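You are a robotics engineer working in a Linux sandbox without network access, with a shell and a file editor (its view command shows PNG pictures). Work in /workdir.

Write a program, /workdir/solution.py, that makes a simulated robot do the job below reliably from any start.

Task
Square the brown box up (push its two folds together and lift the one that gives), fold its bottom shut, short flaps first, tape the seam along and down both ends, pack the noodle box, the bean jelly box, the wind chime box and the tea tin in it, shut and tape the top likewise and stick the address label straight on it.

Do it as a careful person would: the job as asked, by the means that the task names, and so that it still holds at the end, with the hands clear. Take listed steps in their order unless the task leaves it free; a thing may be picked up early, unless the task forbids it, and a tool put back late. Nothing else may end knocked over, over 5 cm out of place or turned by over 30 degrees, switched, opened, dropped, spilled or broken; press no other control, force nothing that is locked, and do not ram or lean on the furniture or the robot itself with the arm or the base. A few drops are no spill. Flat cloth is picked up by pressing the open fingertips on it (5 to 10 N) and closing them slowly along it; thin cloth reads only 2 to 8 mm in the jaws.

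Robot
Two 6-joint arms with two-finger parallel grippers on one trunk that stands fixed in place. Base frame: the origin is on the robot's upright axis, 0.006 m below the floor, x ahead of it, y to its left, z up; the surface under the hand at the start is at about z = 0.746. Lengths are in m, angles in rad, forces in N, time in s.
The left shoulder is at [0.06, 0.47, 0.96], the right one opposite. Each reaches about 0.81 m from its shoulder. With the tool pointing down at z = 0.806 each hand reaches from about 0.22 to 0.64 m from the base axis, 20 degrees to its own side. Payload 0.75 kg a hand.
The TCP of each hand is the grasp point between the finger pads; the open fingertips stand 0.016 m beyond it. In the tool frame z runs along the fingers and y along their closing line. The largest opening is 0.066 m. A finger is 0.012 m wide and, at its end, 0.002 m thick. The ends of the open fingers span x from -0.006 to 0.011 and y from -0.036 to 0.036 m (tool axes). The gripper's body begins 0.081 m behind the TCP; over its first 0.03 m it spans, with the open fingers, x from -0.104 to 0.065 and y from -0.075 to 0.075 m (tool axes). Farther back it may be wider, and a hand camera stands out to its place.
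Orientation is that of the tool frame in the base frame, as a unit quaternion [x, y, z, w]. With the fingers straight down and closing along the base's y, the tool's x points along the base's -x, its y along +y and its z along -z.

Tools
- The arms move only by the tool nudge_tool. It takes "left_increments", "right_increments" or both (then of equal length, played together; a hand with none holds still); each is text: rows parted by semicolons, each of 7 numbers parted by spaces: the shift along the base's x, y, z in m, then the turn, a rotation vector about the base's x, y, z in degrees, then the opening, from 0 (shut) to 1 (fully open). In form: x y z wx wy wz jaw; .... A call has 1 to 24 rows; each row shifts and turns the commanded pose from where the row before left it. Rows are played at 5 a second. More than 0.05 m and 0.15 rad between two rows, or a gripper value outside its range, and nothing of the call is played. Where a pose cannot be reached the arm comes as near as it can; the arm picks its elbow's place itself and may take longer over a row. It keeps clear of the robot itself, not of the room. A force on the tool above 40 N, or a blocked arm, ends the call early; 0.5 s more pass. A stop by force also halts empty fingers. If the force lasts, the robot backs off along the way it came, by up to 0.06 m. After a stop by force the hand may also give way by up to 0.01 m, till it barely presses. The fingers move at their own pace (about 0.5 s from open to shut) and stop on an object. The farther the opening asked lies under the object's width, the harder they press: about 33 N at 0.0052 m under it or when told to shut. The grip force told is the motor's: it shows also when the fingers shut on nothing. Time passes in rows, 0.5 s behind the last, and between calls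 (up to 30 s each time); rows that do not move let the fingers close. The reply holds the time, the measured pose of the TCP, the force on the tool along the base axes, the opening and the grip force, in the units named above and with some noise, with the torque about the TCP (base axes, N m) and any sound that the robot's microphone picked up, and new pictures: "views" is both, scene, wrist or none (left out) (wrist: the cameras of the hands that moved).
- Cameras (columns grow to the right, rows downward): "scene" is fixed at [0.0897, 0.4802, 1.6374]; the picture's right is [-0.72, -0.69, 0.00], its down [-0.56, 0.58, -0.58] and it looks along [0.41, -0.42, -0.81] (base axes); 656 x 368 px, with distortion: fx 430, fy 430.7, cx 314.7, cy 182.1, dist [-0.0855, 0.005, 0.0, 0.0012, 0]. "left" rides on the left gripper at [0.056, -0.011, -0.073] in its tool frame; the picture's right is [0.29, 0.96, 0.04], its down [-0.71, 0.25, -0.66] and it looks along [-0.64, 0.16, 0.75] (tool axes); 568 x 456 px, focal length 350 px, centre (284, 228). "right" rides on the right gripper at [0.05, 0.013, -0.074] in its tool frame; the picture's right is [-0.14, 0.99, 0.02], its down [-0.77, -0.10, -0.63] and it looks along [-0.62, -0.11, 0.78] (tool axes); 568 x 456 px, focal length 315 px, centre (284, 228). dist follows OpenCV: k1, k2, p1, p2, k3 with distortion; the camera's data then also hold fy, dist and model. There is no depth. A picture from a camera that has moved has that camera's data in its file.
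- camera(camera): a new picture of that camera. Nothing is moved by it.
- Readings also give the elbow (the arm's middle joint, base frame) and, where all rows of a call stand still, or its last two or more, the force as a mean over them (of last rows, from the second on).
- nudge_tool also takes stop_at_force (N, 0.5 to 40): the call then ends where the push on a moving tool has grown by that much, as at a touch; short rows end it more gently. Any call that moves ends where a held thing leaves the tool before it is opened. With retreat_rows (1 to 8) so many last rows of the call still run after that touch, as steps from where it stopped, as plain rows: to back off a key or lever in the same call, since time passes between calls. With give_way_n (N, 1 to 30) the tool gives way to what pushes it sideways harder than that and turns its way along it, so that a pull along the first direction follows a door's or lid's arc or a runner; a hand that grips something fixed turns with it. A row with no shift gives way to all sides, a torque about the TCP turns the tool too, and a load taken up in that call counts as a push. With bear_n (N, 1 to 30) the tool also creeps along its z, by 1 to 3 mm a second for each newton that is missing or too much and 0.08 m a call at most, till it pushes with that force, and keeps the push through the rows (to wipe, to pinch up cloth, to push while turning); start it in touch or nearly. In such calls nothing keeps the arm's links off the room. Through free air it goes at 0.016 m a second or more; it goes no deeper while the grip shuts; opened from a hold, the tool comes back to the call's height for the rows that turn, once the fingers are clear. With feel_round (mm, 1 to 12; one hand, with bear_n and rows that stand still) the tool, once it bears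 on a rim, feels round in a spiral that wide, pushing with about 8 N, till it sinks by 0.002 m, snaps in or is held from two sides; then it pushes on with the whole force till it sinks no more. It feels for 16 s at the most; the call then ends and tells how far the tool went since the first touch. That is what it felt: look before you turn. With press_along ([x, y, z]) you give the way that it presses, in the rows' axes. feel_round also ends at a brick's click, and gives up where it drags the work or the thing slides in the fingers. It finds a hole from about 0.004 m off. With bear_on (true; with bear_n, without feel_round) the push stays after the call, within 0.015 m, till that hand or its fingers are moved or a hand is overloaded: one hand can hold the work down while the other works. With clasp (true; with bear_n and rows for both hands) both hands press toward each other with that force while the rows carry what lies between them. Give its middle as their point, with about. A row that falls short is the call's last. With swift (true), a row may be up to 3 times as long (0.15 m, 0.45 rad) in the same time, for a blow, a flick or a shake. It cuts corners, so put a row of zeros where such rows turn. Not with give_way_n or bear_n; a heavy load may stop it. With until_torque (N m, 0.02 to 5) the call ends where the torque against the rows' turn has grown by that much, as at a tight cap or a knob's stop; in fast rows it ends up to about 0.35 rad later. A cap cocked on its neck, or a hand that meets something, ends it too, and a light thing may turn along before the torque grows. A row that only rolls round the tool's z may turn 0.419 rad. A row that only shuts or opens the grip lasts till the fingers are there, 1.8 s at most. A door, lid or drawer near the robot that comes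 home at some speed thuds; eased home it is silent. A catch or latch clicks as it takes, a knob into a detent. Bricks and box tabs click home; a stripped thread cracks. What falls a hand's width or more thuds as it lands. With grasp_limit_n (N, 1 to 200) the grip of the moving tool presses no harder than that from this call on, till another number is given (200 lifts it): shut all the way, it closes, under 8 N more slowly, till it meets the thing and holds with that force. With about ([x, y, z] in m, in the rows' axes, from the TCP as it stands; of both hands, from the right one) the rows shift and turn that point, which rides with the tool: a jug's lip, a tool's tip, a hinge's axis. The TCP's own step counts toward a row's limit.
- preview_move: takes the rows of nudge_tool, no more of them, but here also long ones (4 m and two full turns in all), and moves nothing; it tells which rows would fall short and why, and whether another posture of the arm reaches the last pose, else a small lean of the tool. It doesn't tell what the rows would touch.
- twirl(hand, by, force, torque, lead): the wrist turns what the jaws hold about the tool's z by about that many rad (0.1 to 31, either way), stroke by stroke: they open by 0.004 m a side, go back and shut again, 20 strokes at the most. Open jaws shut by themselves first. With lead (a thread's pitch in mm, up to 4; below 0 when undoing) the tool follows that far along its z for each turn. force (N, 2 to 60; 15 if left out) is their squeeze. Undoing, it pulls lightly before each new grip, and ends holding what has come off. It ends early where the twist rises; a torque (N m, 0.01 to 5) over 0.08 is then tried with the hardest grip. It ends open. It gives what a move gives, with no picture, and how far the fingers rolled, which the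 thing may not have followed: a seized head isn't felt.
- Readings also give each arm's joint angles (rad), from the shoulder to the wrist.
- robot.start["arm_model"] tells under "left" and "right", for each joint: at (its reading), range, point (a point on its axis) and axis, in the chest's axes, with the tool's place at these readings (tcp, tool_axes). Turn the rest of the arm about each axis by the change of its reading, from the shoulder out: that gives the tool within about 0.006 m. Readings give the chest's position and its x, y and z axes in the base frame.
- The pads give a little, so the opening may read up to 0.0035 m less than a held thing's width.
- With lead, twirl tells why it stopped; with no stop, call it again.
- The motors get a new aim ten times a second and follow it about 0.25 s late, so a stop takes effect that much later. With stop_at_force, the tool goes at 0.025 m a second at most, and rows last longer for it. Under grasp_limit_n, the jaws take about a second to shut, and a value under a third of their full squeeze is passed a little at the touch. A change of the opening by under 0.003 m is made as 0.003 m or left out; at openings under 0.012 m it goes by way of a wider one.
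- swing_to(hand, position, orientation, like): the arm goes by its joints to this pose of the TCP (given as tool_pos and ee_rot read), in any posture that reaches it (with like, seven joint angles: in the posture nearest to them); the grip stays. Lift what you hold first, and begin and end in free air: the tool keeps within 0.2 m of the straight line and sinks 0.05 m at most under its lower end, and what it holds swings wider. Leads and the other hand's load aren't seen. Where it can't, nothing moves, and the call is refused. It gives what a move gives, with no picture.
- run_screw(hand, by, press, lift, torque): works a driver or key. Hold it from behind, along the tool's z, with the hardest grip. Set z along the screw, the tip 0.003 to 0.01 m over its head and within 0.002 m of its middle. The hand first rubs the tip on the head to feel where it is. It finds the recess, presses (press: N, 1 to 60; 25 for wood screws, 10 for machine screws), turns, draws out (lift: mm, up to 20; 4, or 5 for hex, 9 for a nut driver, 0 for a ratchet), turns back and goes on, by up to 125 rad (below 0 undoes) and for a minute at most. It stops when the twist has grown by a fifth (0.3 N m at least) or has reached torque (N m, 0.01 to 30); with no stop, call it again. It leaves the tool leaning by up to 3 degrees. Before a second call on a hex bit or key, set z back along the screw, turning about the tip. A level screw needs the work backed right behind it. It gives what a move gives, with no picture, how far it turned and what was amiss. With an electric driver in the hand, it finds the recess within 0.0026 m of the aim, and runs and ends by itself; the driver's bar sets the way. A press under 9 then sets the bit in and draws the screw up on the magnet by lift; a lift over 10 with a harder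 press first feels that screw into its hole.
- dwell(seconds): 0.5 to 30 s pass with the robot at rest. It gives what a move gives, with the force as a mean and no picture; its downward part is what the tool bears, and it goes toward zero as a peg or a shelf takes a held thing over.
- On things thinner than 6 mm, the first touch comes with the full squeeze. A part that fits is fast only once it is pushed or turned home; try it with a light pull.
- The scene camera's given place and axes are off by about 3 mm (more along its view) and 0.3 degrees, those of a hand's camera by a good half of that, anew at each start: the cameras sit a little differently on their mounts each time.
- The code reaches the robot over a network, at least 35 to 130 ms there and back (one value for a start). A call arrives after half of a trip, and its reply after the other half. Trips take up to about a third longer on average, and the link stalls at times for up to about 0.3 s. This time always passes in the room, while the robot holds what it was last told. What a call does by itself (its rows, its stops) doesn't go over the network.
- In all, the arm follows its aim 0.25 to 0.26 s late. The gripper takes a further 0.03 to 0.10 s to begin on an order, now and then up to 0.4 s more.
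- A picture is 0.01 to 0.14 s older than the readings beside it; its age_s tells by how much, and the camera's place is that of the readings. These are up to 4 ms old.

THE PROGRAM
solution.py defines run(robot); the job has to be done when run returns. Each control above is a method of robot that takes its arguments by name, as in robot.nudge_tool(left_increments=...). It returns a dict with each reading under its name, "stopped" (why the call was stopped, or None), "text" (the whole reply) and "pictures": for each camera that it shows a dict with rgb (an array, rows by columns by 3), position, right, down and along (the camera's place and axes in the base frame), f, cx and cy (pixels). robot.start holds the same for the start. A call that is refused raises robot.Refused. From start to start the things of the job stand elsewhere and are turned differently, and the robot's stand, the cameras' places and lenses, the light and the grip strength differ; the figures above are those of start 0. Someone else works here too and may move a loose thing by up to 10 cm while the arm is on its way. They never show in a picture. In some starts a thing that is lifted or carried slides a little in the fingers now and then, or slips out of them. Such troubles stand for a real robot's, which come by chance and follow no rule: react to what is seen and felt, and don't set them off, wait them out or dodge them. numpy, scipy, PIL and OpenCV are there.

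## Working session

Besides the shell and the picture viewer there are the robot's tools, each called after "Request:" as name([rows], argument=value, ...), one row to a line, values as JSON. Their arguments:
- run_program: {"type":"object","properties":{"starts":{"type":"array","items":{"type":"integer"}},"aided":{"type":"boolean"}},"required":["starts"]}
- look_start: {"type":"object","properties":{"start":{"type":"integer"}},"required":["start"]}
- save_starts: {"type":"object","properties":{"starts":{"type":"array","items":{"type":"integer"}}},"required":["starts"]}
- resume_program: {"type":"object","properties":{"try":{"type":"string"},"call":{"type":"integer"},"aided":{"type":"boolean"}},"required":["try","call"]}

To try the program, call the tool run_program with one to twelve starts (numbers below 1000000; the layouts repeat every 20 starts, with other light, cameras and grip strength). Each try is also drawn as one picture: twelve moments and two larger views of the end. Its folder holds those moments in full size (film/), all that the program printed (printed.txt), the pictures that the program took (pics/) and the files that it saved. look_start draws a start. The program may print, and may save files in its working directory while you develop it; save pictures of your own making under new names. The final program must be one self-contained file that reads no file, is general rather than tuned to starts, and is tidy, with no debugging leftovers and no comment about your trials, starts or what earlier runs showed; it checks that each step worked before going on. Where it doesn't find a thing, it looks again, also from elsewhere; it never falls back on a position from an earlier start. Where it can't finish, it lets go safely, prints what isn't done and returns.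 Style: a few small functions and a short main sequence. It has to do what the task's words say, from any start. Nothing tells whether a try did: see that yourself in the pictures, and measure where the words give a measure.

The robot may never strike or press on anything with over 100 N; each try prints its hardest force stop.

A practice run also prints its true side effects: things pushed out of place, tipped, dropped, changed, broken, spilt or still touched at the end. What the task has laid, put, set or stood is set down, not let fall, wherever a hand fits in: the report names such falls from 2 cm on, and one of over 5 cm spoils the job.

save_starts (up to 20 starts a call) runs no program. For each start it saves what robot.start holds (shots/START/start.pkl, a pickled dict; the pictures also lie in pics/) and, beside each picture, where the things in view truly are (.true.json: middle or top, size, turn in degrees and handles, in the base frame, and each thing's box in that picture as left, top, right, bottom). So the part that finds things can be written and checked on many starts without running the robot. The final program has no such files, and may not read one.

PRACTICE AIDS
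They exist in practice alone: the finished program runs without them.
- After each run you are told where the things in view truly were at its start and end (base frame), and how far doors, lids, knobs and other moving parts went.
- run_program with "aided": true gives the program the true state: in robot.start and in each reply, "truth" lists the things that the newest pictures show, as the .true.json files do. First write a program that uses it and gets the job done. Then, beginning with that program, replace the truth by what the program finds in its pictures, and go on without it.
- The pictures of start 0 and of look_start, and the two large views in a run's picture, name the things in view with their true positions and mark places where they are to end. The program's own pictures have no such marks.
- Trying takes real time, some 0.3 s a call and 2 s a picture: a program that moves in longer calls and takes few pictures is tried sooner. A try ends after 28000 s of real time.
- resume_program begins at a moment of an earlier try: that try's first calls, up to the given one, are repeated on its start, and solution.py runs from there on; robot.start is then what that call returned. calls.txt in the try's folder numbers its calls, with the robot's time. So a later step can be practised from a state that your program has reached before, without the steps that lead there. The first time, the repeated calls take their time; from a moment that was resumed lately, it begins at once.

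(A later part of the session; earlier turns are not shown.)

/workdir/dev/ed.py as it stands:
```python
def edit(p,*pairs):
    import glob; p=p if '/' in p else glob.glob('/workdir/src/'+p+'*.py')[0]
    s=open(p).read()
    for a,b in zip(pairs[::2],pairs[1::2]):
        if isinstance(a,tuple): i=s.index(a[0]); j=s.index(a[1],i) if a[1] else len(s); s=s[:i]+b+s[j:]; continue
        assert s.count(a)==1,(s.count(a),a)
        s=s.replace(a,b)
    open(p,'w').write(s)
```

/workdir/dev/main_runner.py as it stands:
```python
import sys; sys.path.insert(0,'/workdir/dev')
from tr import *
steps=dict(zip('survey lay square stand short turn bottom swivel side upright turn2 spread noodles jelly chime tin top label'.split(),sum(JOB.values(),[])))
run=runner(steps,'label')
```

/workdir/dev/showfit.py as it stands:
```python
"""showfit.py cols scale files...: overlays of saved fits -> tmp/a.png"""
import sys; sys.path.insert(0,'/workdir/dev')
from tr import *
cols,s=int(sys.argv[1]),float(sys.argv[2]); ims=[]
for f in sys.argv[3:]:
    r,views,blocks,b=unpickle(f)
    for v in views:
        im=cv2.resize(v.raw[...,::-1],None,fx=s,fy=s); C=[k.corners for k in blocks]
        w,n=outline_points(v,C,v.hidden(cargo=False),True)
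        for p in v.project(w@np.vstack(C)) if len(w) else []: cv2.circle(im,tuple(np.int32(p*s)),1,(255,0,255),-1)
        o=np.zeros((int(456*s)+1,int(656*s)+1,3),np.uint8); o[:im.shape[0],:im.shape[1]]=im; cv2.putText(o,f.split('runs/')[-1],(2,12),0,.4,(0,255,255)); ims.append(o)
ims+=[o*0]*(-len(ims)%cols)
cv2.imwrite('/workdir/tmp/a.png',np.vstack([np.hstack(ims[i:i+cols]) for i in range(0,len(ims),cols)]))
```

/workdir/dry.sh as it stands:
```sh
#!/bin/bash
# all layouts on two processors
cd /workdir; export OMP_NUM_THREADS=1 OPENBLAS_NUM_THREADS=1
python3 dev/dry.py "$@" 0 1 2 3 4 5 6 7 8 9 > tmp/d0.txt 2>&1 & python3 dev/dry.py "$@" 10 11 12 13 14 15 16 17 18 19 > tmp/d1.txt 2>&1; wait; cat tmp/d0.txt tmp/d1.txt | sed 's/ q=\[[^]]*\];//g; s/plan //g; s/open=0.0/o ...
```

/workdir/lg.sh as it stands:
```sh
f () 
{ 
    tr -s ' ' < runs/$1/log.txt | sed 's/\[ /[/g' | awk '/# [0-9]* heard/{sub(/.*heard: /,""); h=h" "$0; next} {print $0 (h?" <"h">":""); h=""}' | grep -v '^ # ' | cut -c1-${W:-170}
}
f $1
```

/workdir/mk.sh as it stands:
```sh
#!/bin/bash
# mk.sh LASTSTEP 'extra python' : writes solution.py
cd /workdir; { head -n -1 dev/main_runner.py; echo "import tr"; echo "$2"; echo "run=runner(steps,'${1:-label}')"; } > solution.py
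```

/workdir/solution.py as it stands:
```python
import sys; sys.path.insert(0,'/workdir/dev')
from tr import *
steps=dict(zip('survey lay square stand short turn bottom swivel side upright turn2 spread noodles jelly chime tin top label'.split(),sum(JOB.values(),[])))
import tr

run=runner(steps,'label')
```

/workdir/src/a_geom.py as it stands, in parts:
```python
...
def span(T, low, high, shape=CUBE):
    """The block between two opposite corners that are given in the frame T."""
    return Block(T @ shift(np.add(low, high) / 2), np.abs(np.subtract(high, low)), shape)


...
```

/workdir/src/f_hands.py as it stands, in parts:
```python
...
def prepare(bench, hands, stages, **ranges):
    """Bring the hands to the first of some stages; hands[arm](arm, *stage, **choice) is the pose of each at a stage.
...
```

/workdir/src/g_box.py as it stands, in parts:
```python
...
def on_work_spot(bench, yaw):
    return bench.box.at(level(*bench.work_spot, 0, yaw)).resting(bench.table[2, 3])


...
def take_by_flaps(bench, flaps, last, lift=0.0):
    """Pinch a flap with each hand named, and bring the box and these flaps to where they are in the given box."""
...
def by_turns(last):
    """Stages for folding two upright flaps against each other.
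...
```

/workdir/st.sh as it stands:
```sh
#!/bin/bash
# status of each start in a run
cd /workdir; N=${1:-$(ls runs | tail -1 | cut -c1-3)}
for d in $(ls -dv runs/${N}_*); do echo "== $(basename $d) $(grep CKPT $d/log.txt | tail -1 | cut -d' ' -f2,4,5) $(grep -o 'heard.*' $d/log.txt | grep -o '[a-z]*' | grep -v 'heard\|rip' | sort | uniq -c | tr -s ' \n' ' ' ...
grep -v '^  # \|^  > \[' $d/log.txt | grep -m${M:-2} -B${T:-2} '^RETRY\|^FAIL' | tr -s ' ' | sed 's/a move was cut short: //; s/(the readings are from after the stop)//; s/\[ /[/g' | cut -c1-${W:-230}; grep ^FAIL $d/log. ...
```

Request:
run_program(starts=[0,1,2,3,4,5], aided=true)

```text
start 0: the program ran to its end; ended at 1597 s after 817 calls; force stops 0; side effects: none; picture: runs/149_start0/film.png
truly, at the start (base frame, m): brown box middle [0.45, 0.071, 0.748], turned -92.0 degrees; noodle box middle [0.419, 0.25, 0.762], turned -91.0 degrees; brown box inside top [0.405, 0.073, 0.83], turned -92.0 degrees; bean jelly box middle [0.487, 0.33, 0.761], turned -90.0 degrees; wind chime box middle [0.454, 0.414, 0.773], turned -49.0 degrees; tea tin middle [0.324, -0.237, 0.781], turned -74.0 degrees; address label middle [0.608, 0.296, 0.821], turned -92.0 degrees; brown box back bottom flap middle [0.353, -0.086, 0.757], turned to 0.0 degrees (shut 90.0, open 0.0); brown box back wall middle [0.444, -0.089, 0.757], turned to 178.0 degrees (shut 90.0, open 0.0); brown box front bottom flap middle [0.358, 0.074, 0.748], turned to 0.0 degrees (shut 90.0, open 0.0); brown box left bottom flap middle [0.364, 0.109, 0.755], turned to 0.0 degrees (shut 90.0, open 0.0); brown box left wall middle [0.451, 0.106, 0.755], turned to 2.0 degrees (shut 90.0, open 0.0); brown box back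 top flap middle [0.535, -0.092, 0.757], turned to 0.0 degrees (shut 90.0, open 0.0); brown box front top flap middle [0.541, 0.068, 0.748], turned to 0.0 degrees (shut 90.0, open 0.0); brown box left top flap middle [0.538, 0.103, 0.755], turned to 0.0 degrees (shut 90.0, open 0.0); label feeder middle [0.634, 0.295, 0.784], turned -92.0 degrees
truly, at the end (base frame, m): brown box middle [0.498, 0.027, 0.799], turned -36.0 degrees; address label middle [0.428, -0.062, 0.851], turned -126.0 degrees; magazine bundle middle [0.534, 0.571, 0.763], turned -92.0 degrees; red tape gun middle [0.513, -0.349, 0.775], turned -5.0 degrees
truly, parts that move: brown box back bottom flap turns from 90 (shut) to 0 (open) degrees: 0 at the start, 0 to 90.3 on the way, 90 at the end; brown box back wall turns from 90 (shut) to 0 (open) degrees: 178 at the start, 45 to 178 on the way, 87.9 at the end; brown box front bottom flap turns from 90 (shut) to 0 (open) degrees: 0 at the start, 0 to 90.3 on the way, 90 at the end; brown box left bottom flap turns from 90 (shut) to 0 (open) degrees: 0 at the start, -0.2 to 147.8 on the way, 89.7 at the end; brown box left wall turns from 90 (shut) to 0 (open) degrees: 2 at the start, 2 to 135 on the way, 92.1 at the end; brown box back top flap turns from 90 (shut) to 0 (open) degrees: 0 at the start, -86.6 to 90.5 on the way, 90.2 at the end; brown box front top flap turns from 90 (shut) to 0 (open) degrees: 0 at the start, -92.3 to 90.3 on the way, 90.2 at the end; brown box left top flap turns from 90 (shut) to 0 (open) degrees: 0 at the start, -68.9 to 103.8 on the way, 89.9 at the end

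start 1: the program ran to its end; ended at 1517 s after 802 calls; force stops 0; side effects: none; picture: runs/149_start1/film.png
truly, at the start (base frame, m): brown box middle [0.499, 0.057, 0.747], turned -86.0 degrees; noodle box middle [0.493, 0.346, 0.76], turned 167.0 degrees; bean jelly box middle [0.432, 0.219, 0.759], turned -113.0 degrees; wind chime box middle [0.355, 0.475, 0.771], turned -110.0 degrees; tea tin middle [0.43, -0.266, 0.778], turned -92.0 degrees; address label middle [0.63, 0.298, 0.82], turned -86.0 degrees; brown box back bottom flap middle [0.42, -0.109, 0.756], turned to 0.0 degrees (shut 90.0, open 0.0); brown box front bottom flap middle [0.407, 0.05, 0.747], turned to 0.0 degrees (shut 90.0, open 0.0); brown box left bottom flap middle [0.409, 0.086, 0.753], turned to 0.0 degrees (shut 90.0, open 0.0); brown box back wall middle [0.511, -0.102, 0.756], turned to 178.0 degrees (shut 90.0, open 0.0); brown box left wall middle [0.496, 0.092, 0.753], turned to 2.0 degrees (shut 90.0, open 0.0); brown box back top flap middle [0.602, -0.095, 0.756], turned to 0.0 degrees (shut 90.0, open 0.0); brown box left top flap middle [0.583, 0.099, 0.753], turned to 0.0 degrees (shut 90.0, open 0.0); brown box front top flap middle [0.59, 0.064, 0.747], turned to 0.0 degrees (shut 90.0, open 0.0); label feeder middle [0.656, 0.3, 0.782], turned -86.0 degrees; magazine bundle middle [0.526, 0.564, 0.763], turned -86.0 degrees
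truly, at the end (base frame, m): brown box middle [0.496, 0.029, 0.797], turned -38.0 degrees; address label middle [0.427, -0.058, 0.85], turned -128.0 degrees; magazine bundle middle [0.526, 0.564, 0.763], turned -86.0 degrees
truly, parts that move: brown box back bottom flap turns from 90 (shut) to 0 (open) degrees: 0 at the start, 0 to 90.3 on the way, 90.1 at the end; brown box front bottom flap turns from 90 (shut) to 0 (open) degrees: 0 at the start, -1.5 to 90.3 on the way, 90 at the end; brown box left bottom flap turns from 90 (shut) to 0 (open) degrees: 0 at the start, 0 to 147.8 on the way, 89.7 at the end; brown box back wall turns from 90 (shut) to 0 (open) degrees: 178 at the start, 45 to 178 on the way, 87.9 at the end; brown box left wall turns from 90 (shut) to 0 (open) degrees: 2 at the start, 2 to 135 on the way, 92.1 at the end; brown box back top flap turns from 90 (shut) to 0 (open) degrees: 0 at the start, -88.9 to 90.5 on the way, 90.2 at the end; brown box left top flap turns from 90 (shut) to 0 (open) degrees: 0 at the start, -69.2 to 102.6 on the way, 89.9 at the end; brown box front top flap turns from 90 (shut) to 0 (open) degrees: 0 at the start, -91 to 90.3 on the way, 90.2 at the end

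start 2: the program ran to its end; ended at 2008 s after 1014 calls; force stops 0; side effects: none; picture: runs/149_start2/film.png
truly, at the start (base frame, m): brown box middle [0.487, -0.015, 0.735], turned -111.0 degrees; noodle box middle [0.429, 0.162, 0.75], turned -96.0 degrees; brown box inside top [0.446, 0.001, 0.817], turned -111.0 degrees; bean jelly box middle [0.382, 0.293, 0.749], turned 29.0 degrees; wind chime box middle [0.638, 0.335, 0.762], turned 141.0 degrees; tea tin middle [0.292, -0.268, 0.768], turned -104.0 degrees; address label middle [0.606, 0.189, 0.808], turned -100.0 degrees; brown box back bottom flap middle [0.345, -0.132, 0.745], turned to 0.0 degrees (shut 90.0, open 0.0); brown box back wall middle [0.431, -0.164, 0.745], turned to 178.0 degrees (shut 90.0, open 0.0); brown box front bottom flap middle [0.402, 0.017, 0.735], turned to 0.0 degrees (shut 90.0, open 0.0); brown box right wall middle [0.418, -0.198, 0.738], turned to 2.0 degrees (shut 90.0, open 0.0); brown box left bottom flap middle [0.418, 0.049, 0.742], turned to 0.0 degrees (shut 90.0, open 0.0); brown box left wall middle [0.5, 0.018, 0.742], turned to 2.0 degrees (shut 90.0, open 0.0); brown box back top flap middle [0.516, -0.197, 0.745], turned to 0.0 degrees (shut 90.0, open 0.0); brown box right top flap middle [0.5, -0.228, 0.738], turned to -0.0 degrees (shut 90.0, open 0.0); brown box front top flap middle [0.573, -0.047, 0.735], turned to 0.0 degrees (shut 90.0, open 0.0)
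truly, at the end (base frame, m): address label middle [0.606, 0.189, 0.808], turned -100.0 degrees; red tape gun middle [0.524, -0.442, 0.762], turned -17.0 degrees; magazine bundle middle [0.583, 0.486, 0.751], turned -96.0 degrees
truly, parts that move: brown box back bottom flap turns from 90 (shut) to 0 (open) degrees: 0 at the start, 0 to 90.3 on the way, 90 at the end; brown box back wall turns from 90 (shut) to 0 (open) degrees: 178 at the start, 45 to 178 on the way, 87.9 at the end; brown box front bottom flap turns from 90 (shut) to 0 (open) degrees: 0 at the start, -0.8 to 90.3 on the way, 90 at the end; brown box right wall turns from 90 (shut) to 0 (open) degrees: 2 at the start, 2 to 135 on the way, 92.1 at the end; brown box left bottom flap turns from 90 (shut) to 0 (open) degrees: 0 at the start, 0 to 147.9 on the way, 89.7 at the end; brown box left wall turns from 90 (shut) to 0 (open) degrees: 2 at the start, 2 to 135 on the way, 92.1 at the end; brown box back top flap turns from 90 (shut) to 0 (open) degrees: 0 at the start, -86.7 to 90.4 on the way, 90.2 at the end; brown box right top flap turns from 90 (shut) to 0 (open) degrees: -0 at the start, -68.6 to 104.1 on the way, 89.9 at the end

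start 3: the program ran to its end; ended at 1408 s after 714 calls; force stops 0; side effects: none; picture: runs/149_start3/film.png
truly, at the start (base frame, m): brown box middle [0.461, -0.035, 0.74], turned -94.0 degrees; noodle box middle [0.464, 0.127, 0.755], turned -101.0 degrees; brown box inside top [0.417, -0.031, 0.822], turned -94.0 degrees; bean jelly box middle [0.457, 0.249, 0.754], turned 164.0 degrees; wind chime box middle [0.372, -0.341, 0.767], turned -85.0 degrees; tea tin middle [0.586, 0.295, 0.772], turned -112.0 degrees; address label middle [0.639, 0.154, 0.814], turned -107.0 degrees; brown box back bottom flap middle [0.358, -0.187, 0.75], turned to 0.0 degrees (shut 90.0, open 0.0); brown box right bottom flap middle [0.359, -0.222, 0.743], turned to -0.0 degrees (shut 90.0, open 0.0); brown box front bottom flap middle [0.37, -0.028, 0.74], turned to 0.0 degrees (shut 90.0, open 0.0); brown box back wall middle [0.449, -0.194, 0.75], turned to 178.0 degrees (shut 90.0, open 0.0); brown box left bottom flap middle [0.377, 0.007, 0.747], turned to 0.0 degrees (shut 90.0, open 0.0); brown box left wall middle [0.464, 0.0, 0.747], turned to 2.0 degrees (shut 90.0, open 0.0); brown box back top flap middle [0.54, -0.201, 0.75], turned to 0.0 degrees (shut 90.0, open 0.0); brown box front top flap middle [0.553, -0.042, 0.74], turned to 0.0 degrees (shut 90.0, open 0.0); brown box left top flap middle [0.551, -0.006, 0.747], turned to 0.0 degrees (shut 90.0, open 0.0)
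truly, at the end (base frame, m): brown box middle [0.503, 0.035, 0.791], turned -37.0 degrees; address label middle [0.433, -0.051, 0.844], turned -127.0 degrees
truly, parts that move: brown box back bottom flap turns from 90 (shut) to 0 (open) degrees: 0 at the start, 0 to 90.3 on the way, 90 at the end; brown box right bottom flap turns from 90 (shut) to 0 (open) degrees: -0 at the start, -0 to 141.2 on the way, 89.7 at the end; brown box front bottom flap turns from 90 (shut) to 0 (open) degrees: 0 at the start, -1.2 to 90.3 on the way, 90 at the end; brown box back wall turns from 90 (shut) to 0 (open) degrees: 178 at the start, 45 to 178 on the way, 87.9 at the end; brown box left bottom flap turns from 90 (shut) to 0 (open) degrees: 0 at the start, 0 to 149.5 on the way, 89.7 at the end; brown box left wall turns from 90 (shut) to 0 (open) degrees: 2 at the start, 2 to 135 on the way, 92.1 at the end; brown box back top flap turns from 90 (shut) to 0 (open) degrees: 0 at the start, -87.9 to 90.5 on the way, 90.2 at the end; brown box front top flap turns from 90 (shut) to 0 (open) degrees: 0 at the start, -89.7 to 90.3 on the way, 90.2 at the end

start 4: the program ran to its end; ended at 1402 s after 735 calls; force stops 0; side effects: none; picture: runs/149_start4/film.png
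truly, at the start (base frame, m): brown box middle [0.475, 0.079, 0.742], turned -94.0 degrees; noodle box middle [0.447, 0.241, 0.756], turned -88.0 degrees; brown box inside top [0.431, 0.082, 0.823], turned -94.0 degrees; bean jelly box middle [0.513, 0.395, 0.755], turned -31.0 degrees; wind chime box middle [0.371, 0.489, 0.767], turned 61.0 degrees; tea tin middle [0.325, -0.253, 0.775], turned -92.0 degrees; address label middle [0.641, 0.298, 0.815], turned -94.0 degrees; brown box back bottom flap middle [0.373, -0.075, 0.751], turned to 0.0 degrees (shut 90.0, open 0.0); brown box back wall middle [0.464, -0.081, 0.751], turned to 178.0 degrees (shut 90.0, open 0.0); brown box front bottom flap middle [0.384, 0.085, 0.742], turned to 0.0 degrees (shut 90.0, open 0.0); brown box left bottom flap middle [0.39, 0.12, 0.748], turned to 0.0 degrees (shut 90.0, open 0.0); brown box left wall middle [0.478, 0.114, 0.748], turned to 2.0 degrees (shut 90.0, open 0.0); brown box back top flap middle [0.555, -0.087, 0.751], turned to 0.0 degrees (shut 90.0, open 0.0); brown box front top flap middle [0.566, 0.072, 0.742], turned to 0.0 degrees (shut 90.0, open 0.0); brown box left top flap middle [0.565, 0.108, 0.748], turned to 0.0 degrees (shut 90.0, open 0.0); red tape gun middle [0.482, -0.352, 0.769], turned 36.0 degrees
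truly, at the end (base frame, m): brown box middle [0.461, -0.023, 0.792], turned -51.0 degrees; noodle box middle [0.382, 0.352, 0.756], turned 10.0 degrees; brown box inside top [0.397, -0.074, 0.748], turned -51.0 degrees; bean jelly box middle [0.513, 0.395, 0.755], turned -31.0 degrees; wind chime box middle [0.371, 0.489, 0.767], turned 61.0 degrees; tea tin middle [0.352, -0.337, 0.775], turned -128.0 degrees; address label middle [0.641, 0.298, 0.815], turned -94.0 degrees; red tape gun middle [0.486, -0.354, 0.769], turned 27.0 degrees; brown box right top flap middle [0.484, -0.182, 0.871], turned to -37.2 degrees (shut 90.0, open 0.0); brown box back top flap middle [0.329, -0.121, 0.884], turned to -0.7 degrees (shut 90.0, open 0.0); magazine bundle middle [0.576, 0.576, 0.758], turned 86.0 degrees
truly, parts that move: brown box back bottom flap turns from 90 (shut) to 0 (open) degrees: 0 at the start, 0 to 90.3 on the way, 90 at the end; brown box back wall turns from 90 (shut) to 0 (open) degrees: 178 at the start, 45 to 178 on the way, 87.8 at the end; brown box front bottom flap turns from 90 (shut) to 0 (open) degrees: 0 at the start, 0 to 90.3 on the way, 90 at the end; brown box left bottom flap turns from 90 (shut) to 0 (open) degrees: 0 at the start, 0 to 148.1 on the way, 89.8 at the end; brown box left wall turns from 90 (shut) to 0 (open) degrees: 2 at the start, 2 to 135 on the way, 92.2 at the end; brown box back top flap turns from 90 (shut) to 0 (open) degrees: 0 at the start, -0.7 to 4 on the way, -0.7 at the end; brown box front top flap turns from 90 (shut) to 0 (open) degrees: 0 at the start, -0.9 to 30.8 on the way, 17.4 at the end; brown box left top flap turns from 90 (shut) to 0 (open) degrees: 0 at the start, -69.3 to 2.3 on the way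, -38.5 at the end

start 5: the program ran to its end; ended at 388 s after 230 calls; force stops 3, the hardest at 43 N; side effects: none; picture: runs/149_start5/film.png
truly, at the start (base frame, m): brown box middle [0.371, -0.024, 0.744], turned -70.0 degrees; noodle box middle [0.457, 0.28, 0.758], turned 175.0 degrees; brown box inside top [0.329, -0.039, 0.826], turned -70.0 degrees; bean jelly box middle [0.356, 0.148, 0.757], turned -86.0 degrees; tea tin middle [0.279, -0.338, 0.776], turned -95.0 degrees; address label middle [0.564, 0.249, 0.818], turned -120.0 degrees; label feeder middle [0.586, 0.236, 0.78], turned -120.0 degrees; brown box back bottom flap middle [0.34, -0.205, 0.754], turned to 0.0 degrees (shut 90.0, open 0.0); brown box back wall middle [0.426, -0.174, 0.754], turned to 178.0 degrees (shut 90.0, open 0.0); brown box front bottom flap middle [0.285, -0.055, 0.744], turned to 0.0 degrees (shut 90.0, open 0.0); magazine bundle middle [0.512, 0.474, 0.759], turned -85.0 degrees; brown box left bottom flap middle [0.277, -0.021, 0.751], turned to 0.0 degrees (shut 90.0, open 0.0); brown box left wall middle [0.359, 0.009, 0.751], turned to 2.0 degrees (shut 90.0, open 0.0); brown box back top flap middle [0.512, -0.143, 0.754], turned to 0.0 degrees (shut 90.0, open 0.0); brown box front top flap middle [0.457, 0.007, 0.744], turned to 0.0 degrees (shut 90.0, open 0.0); brown box left top flap middle [0.441, 0.039, 0.751], turned to 0.0 degrees (shut 90.0, open 0.0)
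truly, at the end (base frame, m): brown box middle [0.371, -0.024, 0.744], turned -70.0 degrees; noodle box middle [0.468, 0.252, 0.758], turned 175.0 degrees; brown box inside top [0.329, -0.039, 0.826], turned -70.0 degrees; bean jelly box middle [0.333, 0.213, 0.757], turned -74.0 degrees; wind chime box middle [0.318, 0.316, 0.768], turned -117.0 degrees; tea tin middle [0.279, -0.338, 0.776], turned -95.0 degrees; address label middle [0.569, 0.249, 0.818], turned -120.0 degrees; magazine bundle middle [0.512, 0.474, 0.759], turned -85.0 degrees; red tape gun middle [0.5, -0.366, 0.771], turned 49.0 degrees; recycling crate middle [0.552, -0.658, 0.775], turned -93.0 degrees; brown box right bottom flap middle [0.356, -0.237, 0.747], turned to -0.0 degrees (shut 90.0, open 0.0)
truly, parts that move: brown box back bottom flap turns from 90 (shut) to 0 (open) degrees: 0 at the start, 0 to 0 on the way, 0 at the end; brown box back wall turns from 90 (shut) to 0 (open) degrees: 178 at the start, 178 to 178 on the way, 178 at the end; brown box front bottom flap turns from 90 (shut) to 0 (open) degrees: 0 at the start, 0 to 0 on the way, 0 at the end; brown box left bottom flap turns from 90 (shut) to 0 (open) degrees: 0 at the start, 0 to 0 on the way, 0 at the end; brown box left wall turns from 90 (shut) to 0 (open) degrees: 2 at the start, 2 to 2 on the way, 2 at the end; brown box back top flap turns from 90 (shut) to 0 (open) degrees: 0 at the start, 0 to 0 on the way, 0 at the end; brown box front top flap turns from 90 (shut) to 0 (open) degrees: 0 at the start, 0 to 0 on the way, 0 at the end; brown box left top flap turns from 90 (shut) to 0 (open) degrees: 0 at the start, 0 to 0 on the way, 0 at the end
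```

```bash
cd /workdir; T=3 M=2 ./st.sh
```

```text
== 149_start0 label 809 t=1583  5 snap  !2
 hold [49, 54, 19] [15.5 -1.2 -1.7 0.1 0.8 -0.5]
 > landed 0.0063
 > hold [-0.003 -0.002 -0.001]
RETRY 612 Trouble('the tape gun is stuck') seal_top:10>tape_seam:174>run_tape:151>roll:112
== 149_start1 label 794 t=1503  2 snap  !2
== 149_start2 shut2 940 t=1834  5 snap  !3
 > landed 0.0085
 > hold [0.002 -0. -0.001]
 box [88] moved [11. -6.] 1 c=92 [90 91 90 90] err [-5. -1. 2.] -0.6 c=92 b[90 90 90 90] t[0 1 0 0]
RETRY 320 Trouble('the tape does not lie all along the seam') seal_bottom:5>tape_seam:179
--
 hold [63, 63, 24] [2.2 0.3 -5.7 -1.6 -1.9 -1.3]
 > landed 0.0071
 > hold [0.001 0.001 -0.004]
RETRY 760 Trouble('the tape gun is stuck') seal_top:10>tape_seam:174>run_tape:151>roll:112
FAIL Trouble('the tape gun is stuck') persist:42>seal_top:10>tape_seam:174>run_tape:151>roll:112
== 149_start3 label 706 t=1395  3 snap  !2
== 149_start4 turn2 574 t=1114  1 snap  !1
 box [89] moved [-8. 2.] -1 c=92 [90 90 89 87] err [3. -4. 2.] -0.2 c=92 b[90 90 90 90] t[0 1 -0 -1]
CKPT side 149_start4 328 t=670
 box [53, 58, 46, 48, 53, 52] moved [0. 0.] 0 c=88 [-38 0 -38 0] err [-55. -17. -24.] 6.1 c=92 b[90 90 90 90] t[-0 1 1 16]
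RETRY 363 Trouble('the box is not as it should be') set_upright:220>take_by_flaps:181>find_box:195
--
 locate tape [1 -3 -1] 0.72 
 locate address [7 -6 -1] 0.89 
 box [56, 60, 54, 55, 58, 58] moved [0. 0.] 0 c=87 [-39 2 -38 0] err [-76. -26. -24.] 1.5 c=92 b[90 90 90 90] t[1 1 2 16]
RETRY 467 Trouble('the box is not as it should be') set_upright:220>take_by_flaps:181>find_box:195
FAIL Trouble('the flaps do not stay open') persist:42>spread_flaps:338
== 149_start5 lay 84 t=154  !3
 locate noodle [-1 -1 0] 0.88 near
 plan left 1.29 open=0.0565 spin=180 pitc=20 roll=12 alon=0 (card 30@0 strain 0.29@4/5 d=0.365 q=[0.4 0.5 2. -0.5 0.4 1.1]; gap 2@1)
 ! 108 stopped in row 1 (left hand): the force on the tool passed its limit at 40 N ; the command
RETRY 108 Blocked('stopped in row 1 (left hand): the force on the tool passed its limit square_up:125><genexpr>:125>push_folds:67>prepare:201>make_room:177>again:82>set_aside:170>transfer:121>take:45>settle:366>play:321>call:292
--
 plan left 1.18 open=0.0561 spin=180 pitc=10 roll=12 alon=0 (card 30@0 strain 0.00@0/5 d=0.425 q=[0.5 0.3 1.8 0.1 0.8 -1.3]; gap 4@1)
 close noodle [0 0 0] z1 [88] change [1.4 0.6]
 ! 166 stopped in row 2 (left hand): the force on the tool passed its limit at 43 N ; the command
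RETRY 166 Blocked('stopped in row 2 (left hand): the force on the tool passed its limit square_up:125><genexpr>:125>push_folds:67>prepare:201>make_room:177>again:82>set_aside:170>transfer:121>take:50>go:336>move:333>play:321>call:
FAIL Blocked('a move was cut short: stopped in row 1 (left hand): the force on the tool passed its l
```

```bash
cd /workdir; W=190 ./lg.sh 149_start5 | sed -n '8,40p' | grep -v "locate \(tape\|tea\|addr\|chime\)" | sed 's/a move was cut short: //' | cut -c1-190
```

```text
CKPT survey 149_start5 63 t=103
 bring bean jell [0.35 0.15]
 locate jelly [-2 -1 0] 0.92 near
 close jelly [-2 -1 0] z1 [89] change [-0.3 -0.3]
 to [0.33 0.21]
CKPT lay 149_start5 84 t=154
 aside noodle bo [0.46 0.28]
 locate noodle [-1 0 0] 0.92 near
 close noodle [-1 -1 0] z1 [90] change [11.5 -28.3]
 aside noodle bo [0.46 0.28]
 locate noodle [-1 -1 0] 0.88 near
 plan left 1.29 open=0.0565 spin=180 pitc=20 roll=12 alon=0 (card 30@0 strain 0.29@4/5 d=0.365 q=[0.4 0.5 2. -0.5 0.4 1.1]; gap 2@1)
 ! 108 stopped in row 1 (left hand): the force on the tool passed its limit at 40 N (the readings are from after the stop); the command
RETRY 108 Blocked('stopped in row 1 (left hand): the force on the tool passed its limit square_up:125><genexpr>:125>push_folds:67>prepare:201>make_room:177>again:82>set
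 box [87] moved [-0. 0.] -0 c=2 [0 -3 -4 0] err [-1. -0. 1.] -0.0 c=2 b[-0 0 0 0] t[? 0 0 0]
 locate noodle [-2 -1 0] 0.92 
 locate jelly [-2 -2 0] 0.86 
 aside noodle bo [0.47 0.25]
 locate noodle [-2 0 0] 0.93 near
 plan left 1.18 open=0.0561 spin=180 pitc=10 roll=12 alon=0 (card 30@0 strain 0.00@0/5 d=0.425 q=[0.5 0.3 1.8 0.1 0.8 -1.3]; gap 4@1)
 close noodle [0 0 0] z1 [88] change [1.4 0.6]
 ! 166 stopped in row 2 (left hand): the force on the tool passed its limit at 43 N (the readings are from after the stop); the command
RETRY 166 Blocked('stopped in row 2 (left hand): the force on the tool passed its limit square_up:125><genexpr>:125>push_folds:67>prepare:201>make_room:177>again:82>set
 box [87] moved [-0. 0.] -0 c=2 [0 -5 -4 0] err [-1. -0. 1.] -0.3 c=2 b[-0 0 0 0] t[? 0 0 0]
 locate noodle [-2 -1 0] 0.92 
 locate jelly [-2 -2 0] 0.87 
```

```bash
cd /workdir && cat dev/peek.py; cat dev/rd.py | head -30; grep -n "" runs/149_start5/calls.txt | sed -n 100,110p | cut -c1-100; ls runs/149_start5 | head -40 | tr '\n' ' '
```

```text
import sys; sys.path.insert(0,'/workdir/dev')
from lab import *
def run(robot):
    ims=[]; T={}
    for c in('scene','left','right'):
        r=robot.camera(camera=c); im=np.asarray(r['pictures'][c]['rgb'])[...,::-1]; T.update({t['name']:t for t in r.get('truth',[])}); ims.append(cv2.resize(im,None,fx=368/len(im),fy=368/len(im),interpolation=cv2.INTER_AREA))
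    im=np.hstack(ims); cv2.imwrite('/workdir/tmp/a.png',im); cv2.imwrite('peek.png',im); log('c',T.get('brown box left wall',{}).get('now'))
    for n,t in T.items():
        if 'brown box ' not in n: log(n,t.get('centre'),t.get('yaw'),t.get('tilt'))
    log({k:v for k,v in robot.start.items() if 'tool_pos' in k or 'width' in k})
    spy=Spy(robot); B,c=true_box(spy,('scene','left','right')); log(ptxt(B),c,'folds',apply(B,[s*vec(.115+.08*cos(c),.08*sin(c),0) for s in(-1,1)]).round(3).tolist())
"""rd.py RUN first last : tips and forces from readings"""
import sys; sys.path.insert(0,'/workdir/dev')
from lab import *
d=glob.glob('/workdir/runs/'+sys.argv[1])[0]; b=unpickle(sorted(glob.glob('/workdir/runs/*_'+d.split('_')[-1]+'/scan.pkl'))[-1])[1]
for l in open(d+'/readings.txt'):
    v=np.array(l.split(),float)
    if int(sys.argv[2])<=v[0]<=int(sys.argv[3]):
        s=f'{int(v[0])} {v[1]}'
        for a,w in zip(b.arms,v[2:].reshape(2,13)):
            a.reading=np.delete(w[:7],2); s+=f" | {(apply(a.at,TIP[:3,3])*1e3).round().astype(int)} z{a.at[:3,2].round(2)} F{w[7:10].round().astype(int)}"+(f" q{a.q.round(2)}" if len(sys.argv)>4 else '')
        print(re.sub(r' +',' ',s))
100:100 183.8 s dwell
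101:101 183.9 s camera
102:102 186.4 s nudge_tool
103:103 187.5 s dwell
104:104 187.6 s camera
105:105 200.6 s nudge_tool
106:106 202.8 s nudge_tool
107:107 204.4 s nudge_tool
108:108 205.5 s nudge_tool
109:109 206.5 s nudge_tool
110:110 208.1 s nudge_tool
calls.txt film film.png fit_062_cal.pkl fit_062_tea.pkl fit_069_jelly.pkl fit_074_close.pkl fit_090_noodle.pkl fit_095_close.pkl fit_104_noodle.pkl fit_125_box.pkl fit_151_chime.pkl fit_151_tea.pkl fit_157_noodle.pkl fit_165_close.pkl fit_183_box.pkl fit_209_tea.pkl fit_215_noodle.pkl log.txt pics printed.txt readings.txt scan.pkl solution.py 
```

```bash
cd /workdir && python3 dev/rd.py 149_start5 105 108 | cut -d'|' -f1,2; python3 dev/rd.py 149_start5 162 166 | cut -d'|' -f1,2; cp dev/peek.py solution.py
```

```text
105 200.6 | [394 357 943] z[ 0.05 -0.16 -0.99] F[-13 2 -3] 
106 202.8 | [466 253 869] z[ 0.16 -0.35 -0.92] F[-13 6 2] 
107 204.4 | [469 251 810] z[ 0.18 -0.36 -0.91] F[-11 8 22] 
108 205.5 | [468 252 811] z[ 0.17 -0.36 -0.92] F[-5 4 7] 
162 290.2 | [470 251 810] z[ 0.21 -0.2 -0.96] F[-14 11 31] 
163 291.0 | [469 251 809] z[ 0.2 -0.2 -0.96] F[-10 10 35] 
164 292.1 | [470 251 810] z[ 0.21 -0.2 -0.96] F[-11 10 36] 
166 293.2 | [470 251 811] z[ 0.21 -0.2 -0.96] F[-8 3 5] 
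```

Request:
resume_program(try="149_start5", call=165, aided=true)

```text
start 5: the program ran to its end; ended at 293 s after 6 calls; force stops 1, the hardest at 40 N; side effects: gift label is still touched; picture: runs/150_start5/film.png
truly, at the start (base frame, m): brown box middle [0.371, -0.024, 0.744], turned -70.0 degrees; noodle box middle [0.457, 0.28, 0.758], turned 175.0 degrees; brown box inside top [0.329, -0.039, 0.826], turned -70.0 degrees; bean jelly box middle [0.356, 0.148, 0.757], turned -86.0 degrees; tea tin middle [0.279, -0.338, 0.776], turned -95.0 degrees; address label middle [0.564, 0.249, 0.818], turned -120.0 degrees; label feeder middle [0.586, 0.236, 0.78], turned -120.0 degrees; brown box back bottom flap middle [0.34, -0.205, 0.754], turned to 0.0 degrees (shut 90.0, open 0.0); brown box back wall middle [0.426, -0.174, 0.754], turned to 178.0 degrees (shut 90.0, open 0.0); brown box front bottom flap middle [0.285, -0.055, 0.744], turned to 0.0 degrees (shut 90.0, open 0.0); magazine bundle middle [0.512, 0.474, 0.759], turned -85.0 degrees; brown box left bottom flap middle [0.277, -0.021, 0.751], turned to 0.0 degrees (shut 90.0, open 0.0); brown box left wall middle [0.359, 0.009, 0.751], turned to 2.0 degrees (shut 90.0, open 0.0); brown box back top flap middle [0.512, -0.143, 0.754], turned to 0.0 degrees (shut 90.0, open 0.0); brown box front top flap middle [0.457, 0.007, 0.744], turned to 0.0 degrees (shut 90.0, open 0.0); brown box left top flap middle [0.441, 0.039, 0.751], turned to 0.0 degrees (shut 90.0, open 0.0)
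truly, at the end (base frame, m): brown box middle [0.371, -0.024, 0.744], turned -70.0 degrees; noodle box middle [0.468, 0.252, 0.758], turned 175.0 degrees; brown box inside top [0.329, -0.039, 0.826], turned -70.0 degrees; bean jelly box middle [0.333, 0.213, 0.757], turned -74.0 degrees; tea tin middle [0.279, -0.338, 0.776], turned -95.0 degrees; address label middle [0.564, 0.246, 0.826], turned -120.0 degrees; label feeder middle [0.587, 0.236, 0.78], turned -120.0 degrees; brown box left top flap middle [0.441, 0.039, 0.751], turned to 0.0 degrees (shut 90.0, open 0.0); magazine bundle middle [0.512, 0.474, 0.759], turned -85.0 degrees; brown box front top flap middle [0.457, 0.007, 0.744], turned to 0.0 degrees (shut 90.0, open 0.0); brown box left wall middle [0.359, 0.009, 0.751], turned to 2.0 degrees (shut 90.0, open 0.0); brown box left bottom flap middle [0.277, -0.021, 0.751], turned to 0.0 degrees (shut 90.0, open 0.0); brown box front bottom flap middle [0.285, -0.055, 0.744], turned to 0.0 degrees (shut 90.0, open 0.0); newspaper bundle middle [0.819, 0.399, 0.777], turned -96.0 degrees; brown box back top flap middle [0.512, -0.143, 0.754], turned to 0.0 degrees (shut 90.0, open 0.0); red tape gun middle [0.5, -0.366, 0.771], turned 49.0 degrees
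truly, parts that move: brown box back bottom flap turns from 90 (shut) to 0 (open) degrees: 0 at the start, 0 to 0 on the way, 0 at the end; brown box back wall turns from 90 (shut) to 0 (open) degrees: 178 at the start, 178 to 178 on the way, 178 at the end; brown box front bottom flap turns from 90 (shut) to 0 (open) degrees: 0 at the start, 0 to 0 on the way, 0 at the end; brown box left bottom flap turns from 90 (shut) to 0 (open) degrees: 0 at the start, 0 to 0 on the way, 0 at the end; brown box left wall turns from 90 (shut) to 0 (open) degrees: 2 at the start, 2 to 2 on the way, 2 at the end; brown box back top flap turns from 90 (shut) to 0 (open) degrees: 0 at the start, 0 to 0 on the way, 0 at the end; brown box front top flap turns from 90 (shut) to 0 (open) degrees: 0 at the start, 0 to 0 on the way, 0 at the end; brown box left top flap turns from 90 (shut) to 0 (open) degrees: 0 at the start, 0 to 0 on the way, 0 at the end
```

View /workdir/tmp/a.png

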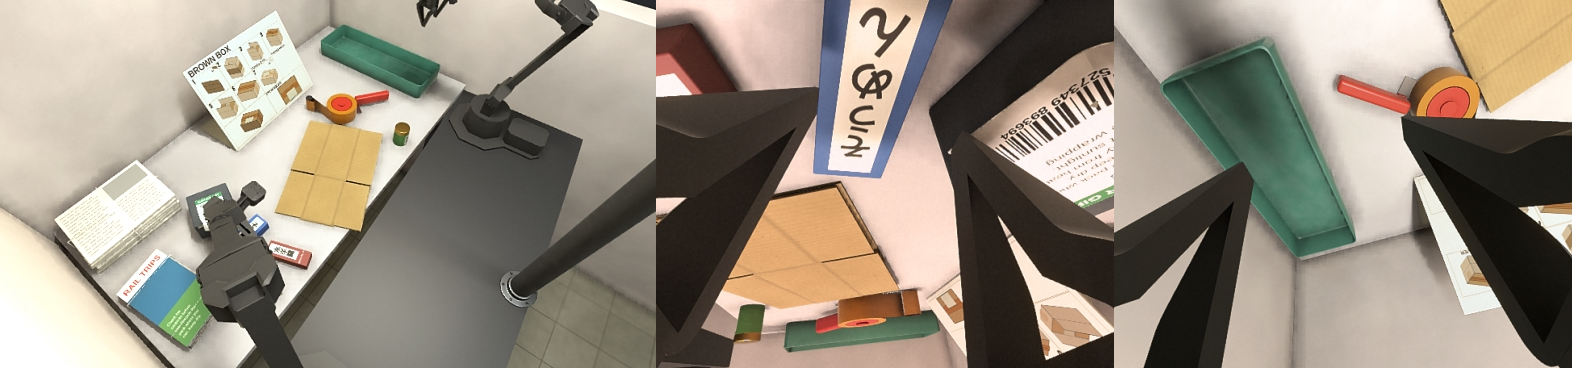

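```bash
cd /workdir/dev && python3 - <<'E'
from ed import edit
edit('d','''FEEDER = span(BASE, (-0.06, -0.033, 0), (0.06, 0.085, 0.075))
''','''FEEDER = span(BASE, (-0.06, -0.033, 0), (0.06, 0.085, 0.075))
OVERHANG = span(BASE, (-0.04, -0.059, 0.02), (0.04, 0, 0.076))
''','bulk=lambda size: [SHEET, FEEDER]','bulk=lambda size: [OVERHANG, FEEDER]')
E
cd ..; W=190 ./lg.sh 149_start4 | sed -n '/CKPT bottom/,$p' | grep -v "locate " | sed 's/a move was cut short: //' | cut -c1-170; sed -n 328,345p runs/149_start4/calls.txt | tr '\n' ';'; python3 dev/rd.py 149_start4 332 338; python3 dev/showfit.py 3 0.55 runs/149_start4/fit_363_box.pkl
```

```text
CKPT bottom 149_start4 296 t=604
 ! 298 out of reach
 box [87] moved [-1. 1.] 1 c=92 [90 91 90 90] err [4. -4. 2.] -0.6 c=92 b[90 90 90 90] t[0 -0 -0 0]
CKPT swivel 149_start4 313 t=634
 box [89] moved [-8. 2.] -1 c=92 [90 90 89 87] err [3. -4. 2.] -0.2 c=92 b[90 90 90 90] t[0 1 -0 -1]
CKPT side 149_start4 328 t=670
 box [53, 58, 46, 48, 53, 52] moved [0. 0.] 0 c=88 [-38 0 -38 0] err [-55. -17. -24.] 6.1 c=92 b[90 90 90 90] t[-0 1 1 16]
RETRY 363 Trouble('the box is not as it should be') set_upright:220>take_by_flaps:181>find_box:195
 box [52, 60, 51, 51, 51, 52] moved [0. 0.] 0 c=88 [-38 0 -38 0] err [-55. -17. -24.] 6.1 c=92 b[90 90 90 90] t[-0 1 1 16]
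 box [86] moved [27. 10.] -6 c=87 [-1 2 2 0] err [4. -5. 2.] -0.4 c=92 b[90 90 90 90] t[-0 1 1 16]
 box [56, 60, 54, 55, 58, 58] moved [0. 0.] 0 c=87 [-39 2 -38 0] err [-76. -26. -24.] 1.5 c=92 b[90 90 90 90] t[1 1 2 16]
RETRY 467 Trouble('the box is not as it should be') set_upright:220>take_by_flaps:181>find_box:195
 box [56, 59, 56, 57, 59, 58] moved [0. 0.] 0 c=87 [-39 2 -38 0] err [-76. -26. -24.] 1.5 c=92 b[90 90 90 90] t[1 1 2 16]
 box [82, 81] moved [48. 19.] -1 c=87 [0 3 2 0] err [4. -5. 2.] -0.6 c=92 b[90 90 90 90] t[1 1 2 16]
 box [88] moved [-8. 0.] 0 c=87 [-38 19 -39 0] err [4. -4. 3.] -0.6 c=92 b[90 90 90 90] t[-37 1 -38 16]
CKPT upright 149_start4 556 t=1084
 box [86] moved [-1. -2.] -1 c=88 [-38 19 -39 1] err [3. -4. 3.] -0.6 c=92 b[90 90 90 90] t[-37 -0 -38 16]
CKPT turn2 149_start4 574 t=1114
 box [10, 9, 85] moved [62. 33.] -16 c=88 [-37 18 -39 3] err [3. -4. 3.] -0.7 c=92 b[90 90 90 90] t[-37 1 -38 17]
RETRY 597 Trouble('the flaps do not stay open') spread_flaps:338
 box [84, 84] moved [1. -0.] 0 c=88 [-37 18 -39 2] err [3. -4. 3.] -0.7 c=92 b[90 90 90 90] t[-37 1 -38 17]
 plan left 0.87 open=0.046 lean=-35 roll=0 (card 4@1 strain 1.03@17/19 d=0.577 q=[0.5 0.9 0.8 0.3 0.9 -0.6]; gap 30@0)
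 box [10, 10, 87] moved [-54. -39.] 2 c=88 [-37 20 -39 -1] err [3. -4. 3.] -0.7 c=92 b[90 90 90 90] t[-37 -1 -38 17]
RETRY 662 Trouble('the flaps do not stay open') spread_flaps:338
 box [86] moved [-0. 0.] -0 c=88 [-37 18 -39 0] err [3. -4. 3.] -0.9 c=92 b[90 90 90 90] t[-37 -1 -38 17]
 box [12, 13, 86] moved [-50. -43.] 0 c=88 [-38 20 -39 0] err [2. -3. 3.] -0.5 c=92 b[90 90 90 90] t[-37 -1 -38 17]
RETRY 727 Trouble('the flaps do not stay open') spread_flaps:338
FAIL Trouble('the flaps do not stay open') persist:42>spread_flaps:338
328 669.6 s dwell;329 674.6 s nudge_tool;330 680.2 s nudge_tool;331 682.0 s nudge_tool;332 683.2 s nudge_tool;333 687.0 s nudge_tool;334 690.8 s nudge_tool;335 697.4 s dwell;336 699.4 s nudge_tool;337 700.5 s nudge_tool;338 702.1 s nudge_tool;339 705.6 s nudge_tool;340 706.7 s dwell;341 706.8 s camera;342 710.5 s nudge_tool;343 711.5 s dwell;344 711.6 s camera;345 712.7 s dwell;332 683.2 | [370 96 795] z[ 0.76 0.01 -0.65] F[-3 5 4] | [ 364 -136 826] z[ 0.76 0.01 -0.65] F[ -4 -13 4]
333 687.0 | [371 129 895] z[-0.02 -0.41 -0.91] F[-12 8 0] | [ 387 -173 917] z[ 0.01 0.46 -0.89] F[-12 -7 -2]
334 690.8 | [412 148 864] z[-0.67 -0.69 -0.27] F[-15 5 5] | [ 437 -196 866] z[-0.61 0.74 -0.27] F[-16 -4 5]
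335 697.4 | [412 148 864] z[-0.67 -0.69 -0.27] F[-16 4 6] | [ 437 -196 866] z[-0.61 0.74 -0.27] F[-16 -4 5]
336 699.4 | [411 130 889] z[-0.67 -0.45 -0.59] F[-6 2 -4] | [ 437 -178 891] z[-0.63 0.5 -0.59] F[-3 -1 -8]
337 700.5 | [411 130 889] z[-0.67 -0.45 -0.6 ] F[-5 2 -6] | [ 438 -178 892] z[-0.62 0.5 -0.6 ] F[ 4 1 -8]
338 702.1 | [412 157 925] z[-0.66 -0.45 -0.6 ] F[ 22 -10 -3] | [ 437 -206 927] z[-0.62 0.5 -0.6 ] F[24 8 -3]Traceback (most recent call last):
  File "/workdir/dev/showfit.py", line 6, in <module>
    r,views,blocks,b=unpickle(f)
                     ~~~~~~~~^^^
  File "/workdir/dev/lab.py", line 52, in unpickle
    u=pickle.Unpickler(open(f,'rb')); u.persistent_load=lambda n:KINDS.get(n,spy); return u.load()
                       ~~~~^^^^^^^^
FileNotFoundError: [Errno 2] No such file or directory: 'runs/149_start4/fit_363_box.pkl'
```

View /workdir/tmp/a.png

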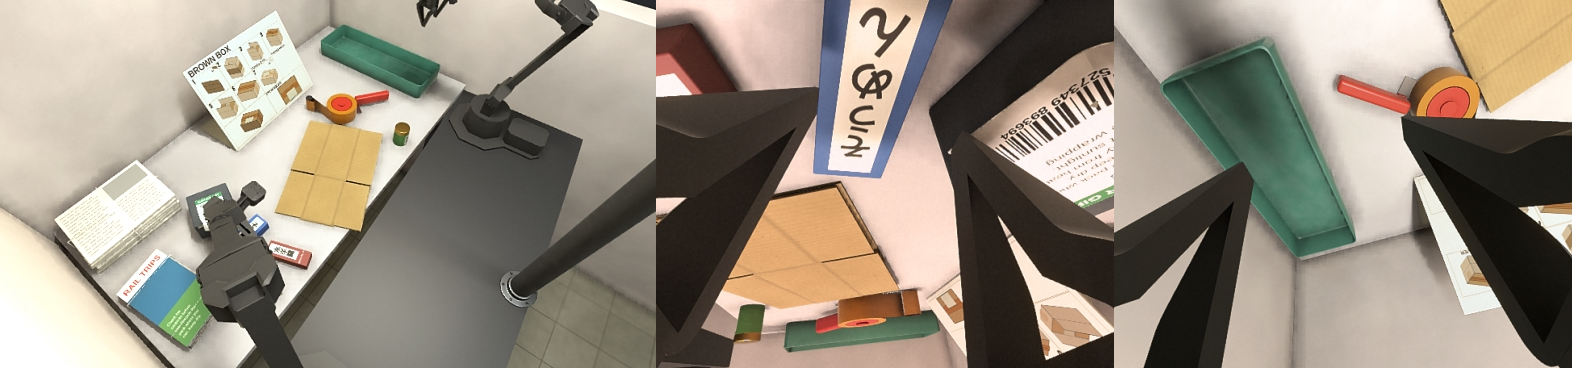

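```bash
cd /workdir/dev && python3 - <<'E'
from ed import edit
edit('g','def take_by_flaps(bench, flaps, last, lift=0.0):','def take_by_flaps(bench, flaps, last, lift, **ranges):',
''' opening=[0.04],
                      lean=(40, 50, 30, 60), along=(0, 0.03, -0.03), spin=(1, -1))''',''' opening=[0.04],
                      spin=(1, -1), **ranges)''',
'on_work_spot(bench, ASLANT))','on_work_spot(bench, ASLANT), 0, lean=(40, 50, 30, 60), along=(0, 0.03, -0.03))',
'upright, 0.015)','upright, 0.015, lean=(40, 33, 26), along=[0])',
'''    advance = prepare(bench, hands, [(0, 0.012)] + by_turns(90), opening=[ASTRIDE], lean=(-25''',
'''    first = Each(*((min(-angle, 0), 0.012) for angle in bench.box.upper[LONG]))
    advance = prepare(bench, hands, [first] + by_turns(90), opening=[ASTRIDE], lean=(-25''')
E
cd ..; ./mk.sh; cat dev/dry_more.py | head -30; W=200 timeout 560 ./dry.sh +upright:upright
```

```text
_hd=lab.hold_down
def hd(b,T):
    try: _hd(b,T)
    except Trouble as e:
        if 'level' not in str(e): raise
lab.hold_down=hd
lab.check_gun=lambda b,**k:None

_play=Motion.play; NEAR={}
def play(m,paths,**k):
    if any(a.busy for a in m.arms) or len(paths)==2 or norm(m.left.aim[:3,3]-m.right.aim[:3,3])<.35:
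        n=max(map(len,paths.values()))
        for i in range(0,n,2):
            ql,qr=(paths[a][min(i,len(paths[a])-1)] if a in paths else a.goal for a in m.arms)
            g=clearance(m.left.hand_points(m.left.fk(ql),m.left.opening),m.right.blocks(qr))
            if g<NEAR.get('g',.018): NEAR.update(g=g,at='>'.join(x.name+':%d'%x.lineno for x in traceback.extract_stack() if '/src/' in x.filename and 'b_arm' not in x.filename)+' %d/%d'%(i,n))
    _play(m,paths,**k)
    if NEAR: OUT.append('HANDS %.0f %s'%(NEAR['g']*1e3,NEAR['at'])); NEAR.clear()
if os.environ.get("HANDS"): Motion.play=play
if os.environ.get('NP'): Arm.pressing=lambda a,T,*k:T
lab.is_taped=lambda b:b.find_box()
if os.environ.get('TAB'):
    _ch=Arm.choose
    def ch(a,way_of,blocks,touched=(),br=(),**R):
        p=_ch(a,way_of,blocks,touched,br,**R); key=os.environ['TAB']
        if key in R and p.cost>float(os.environ.get('MIN',1)):
            for v in R[key]:
                q=_ch(a,way_of,blocks,touched,br,**{**R,key:[v]})
                if q.q is None: print(v,'inf'); continue
                P=hand_skin(round(q.opening,3)); P=P[P[:,2]<-.03]
0 0 FAIL [load] [Errno 2] No such file or directory: '0_side.pkl' @
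1 0 FAIL [load] [Errno 2] No such file or directory: '1_side.pkl' @
2 0 FAIL [load] [Errno 2] No such file or directory: '2_side.pkl' @
3 0 FAIL [load] [Errno 2] No such file or directory: '3_side.pkl' @
4 0 FAIL [load] [Errno 2] No such file or directory: '4_side.pkl' @
5 0 FAIL [load] [Errno 2] No such file or directory: '5_side.pkl' @
6 0 FAIL [load] [Errno 2] No such file or directory: '6_side.pkl' @
7 0 FAIL [load] [Errno 2] No such file or directory: '7_side.pkl' @
8 0 FAIL [load] [Errno 2] No such file or directory: '8_side.pkl' @
9 0 FAIL [load] [Errno 2] No such file or directory: '9_side.pkl' @
10 0 FAIL [load] [Errno 2] No such file or directory: '10_side.pkl' @
11 0 FAIL [load] [Errno 2] No such file or directory: '11_side.pkl' @
12 0 FAIL [load] [Errno 2] No such file or directory: '12_side.pkl' @
13 0 FAIL [load] [Errno 2] No such file or directory: '13_side.pkl' @
14 0 FAIL [load] [Errno 2] No such file or directory: '14_side.pkl' @
15 0 FAIL [load] [Errno 2] No such file or directory: '15_side.pkl' @
16 0 FAIL [load] [Errno 2] No such file or directory: '16_side.pkl' @
17 1 
18 0 FAIL [load] [Errno 2] No such file or directory: '18_side.pkl' @
19 0 FAIL [load] [Errno 2] No such file or directory: '19_side.pkl' @
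```

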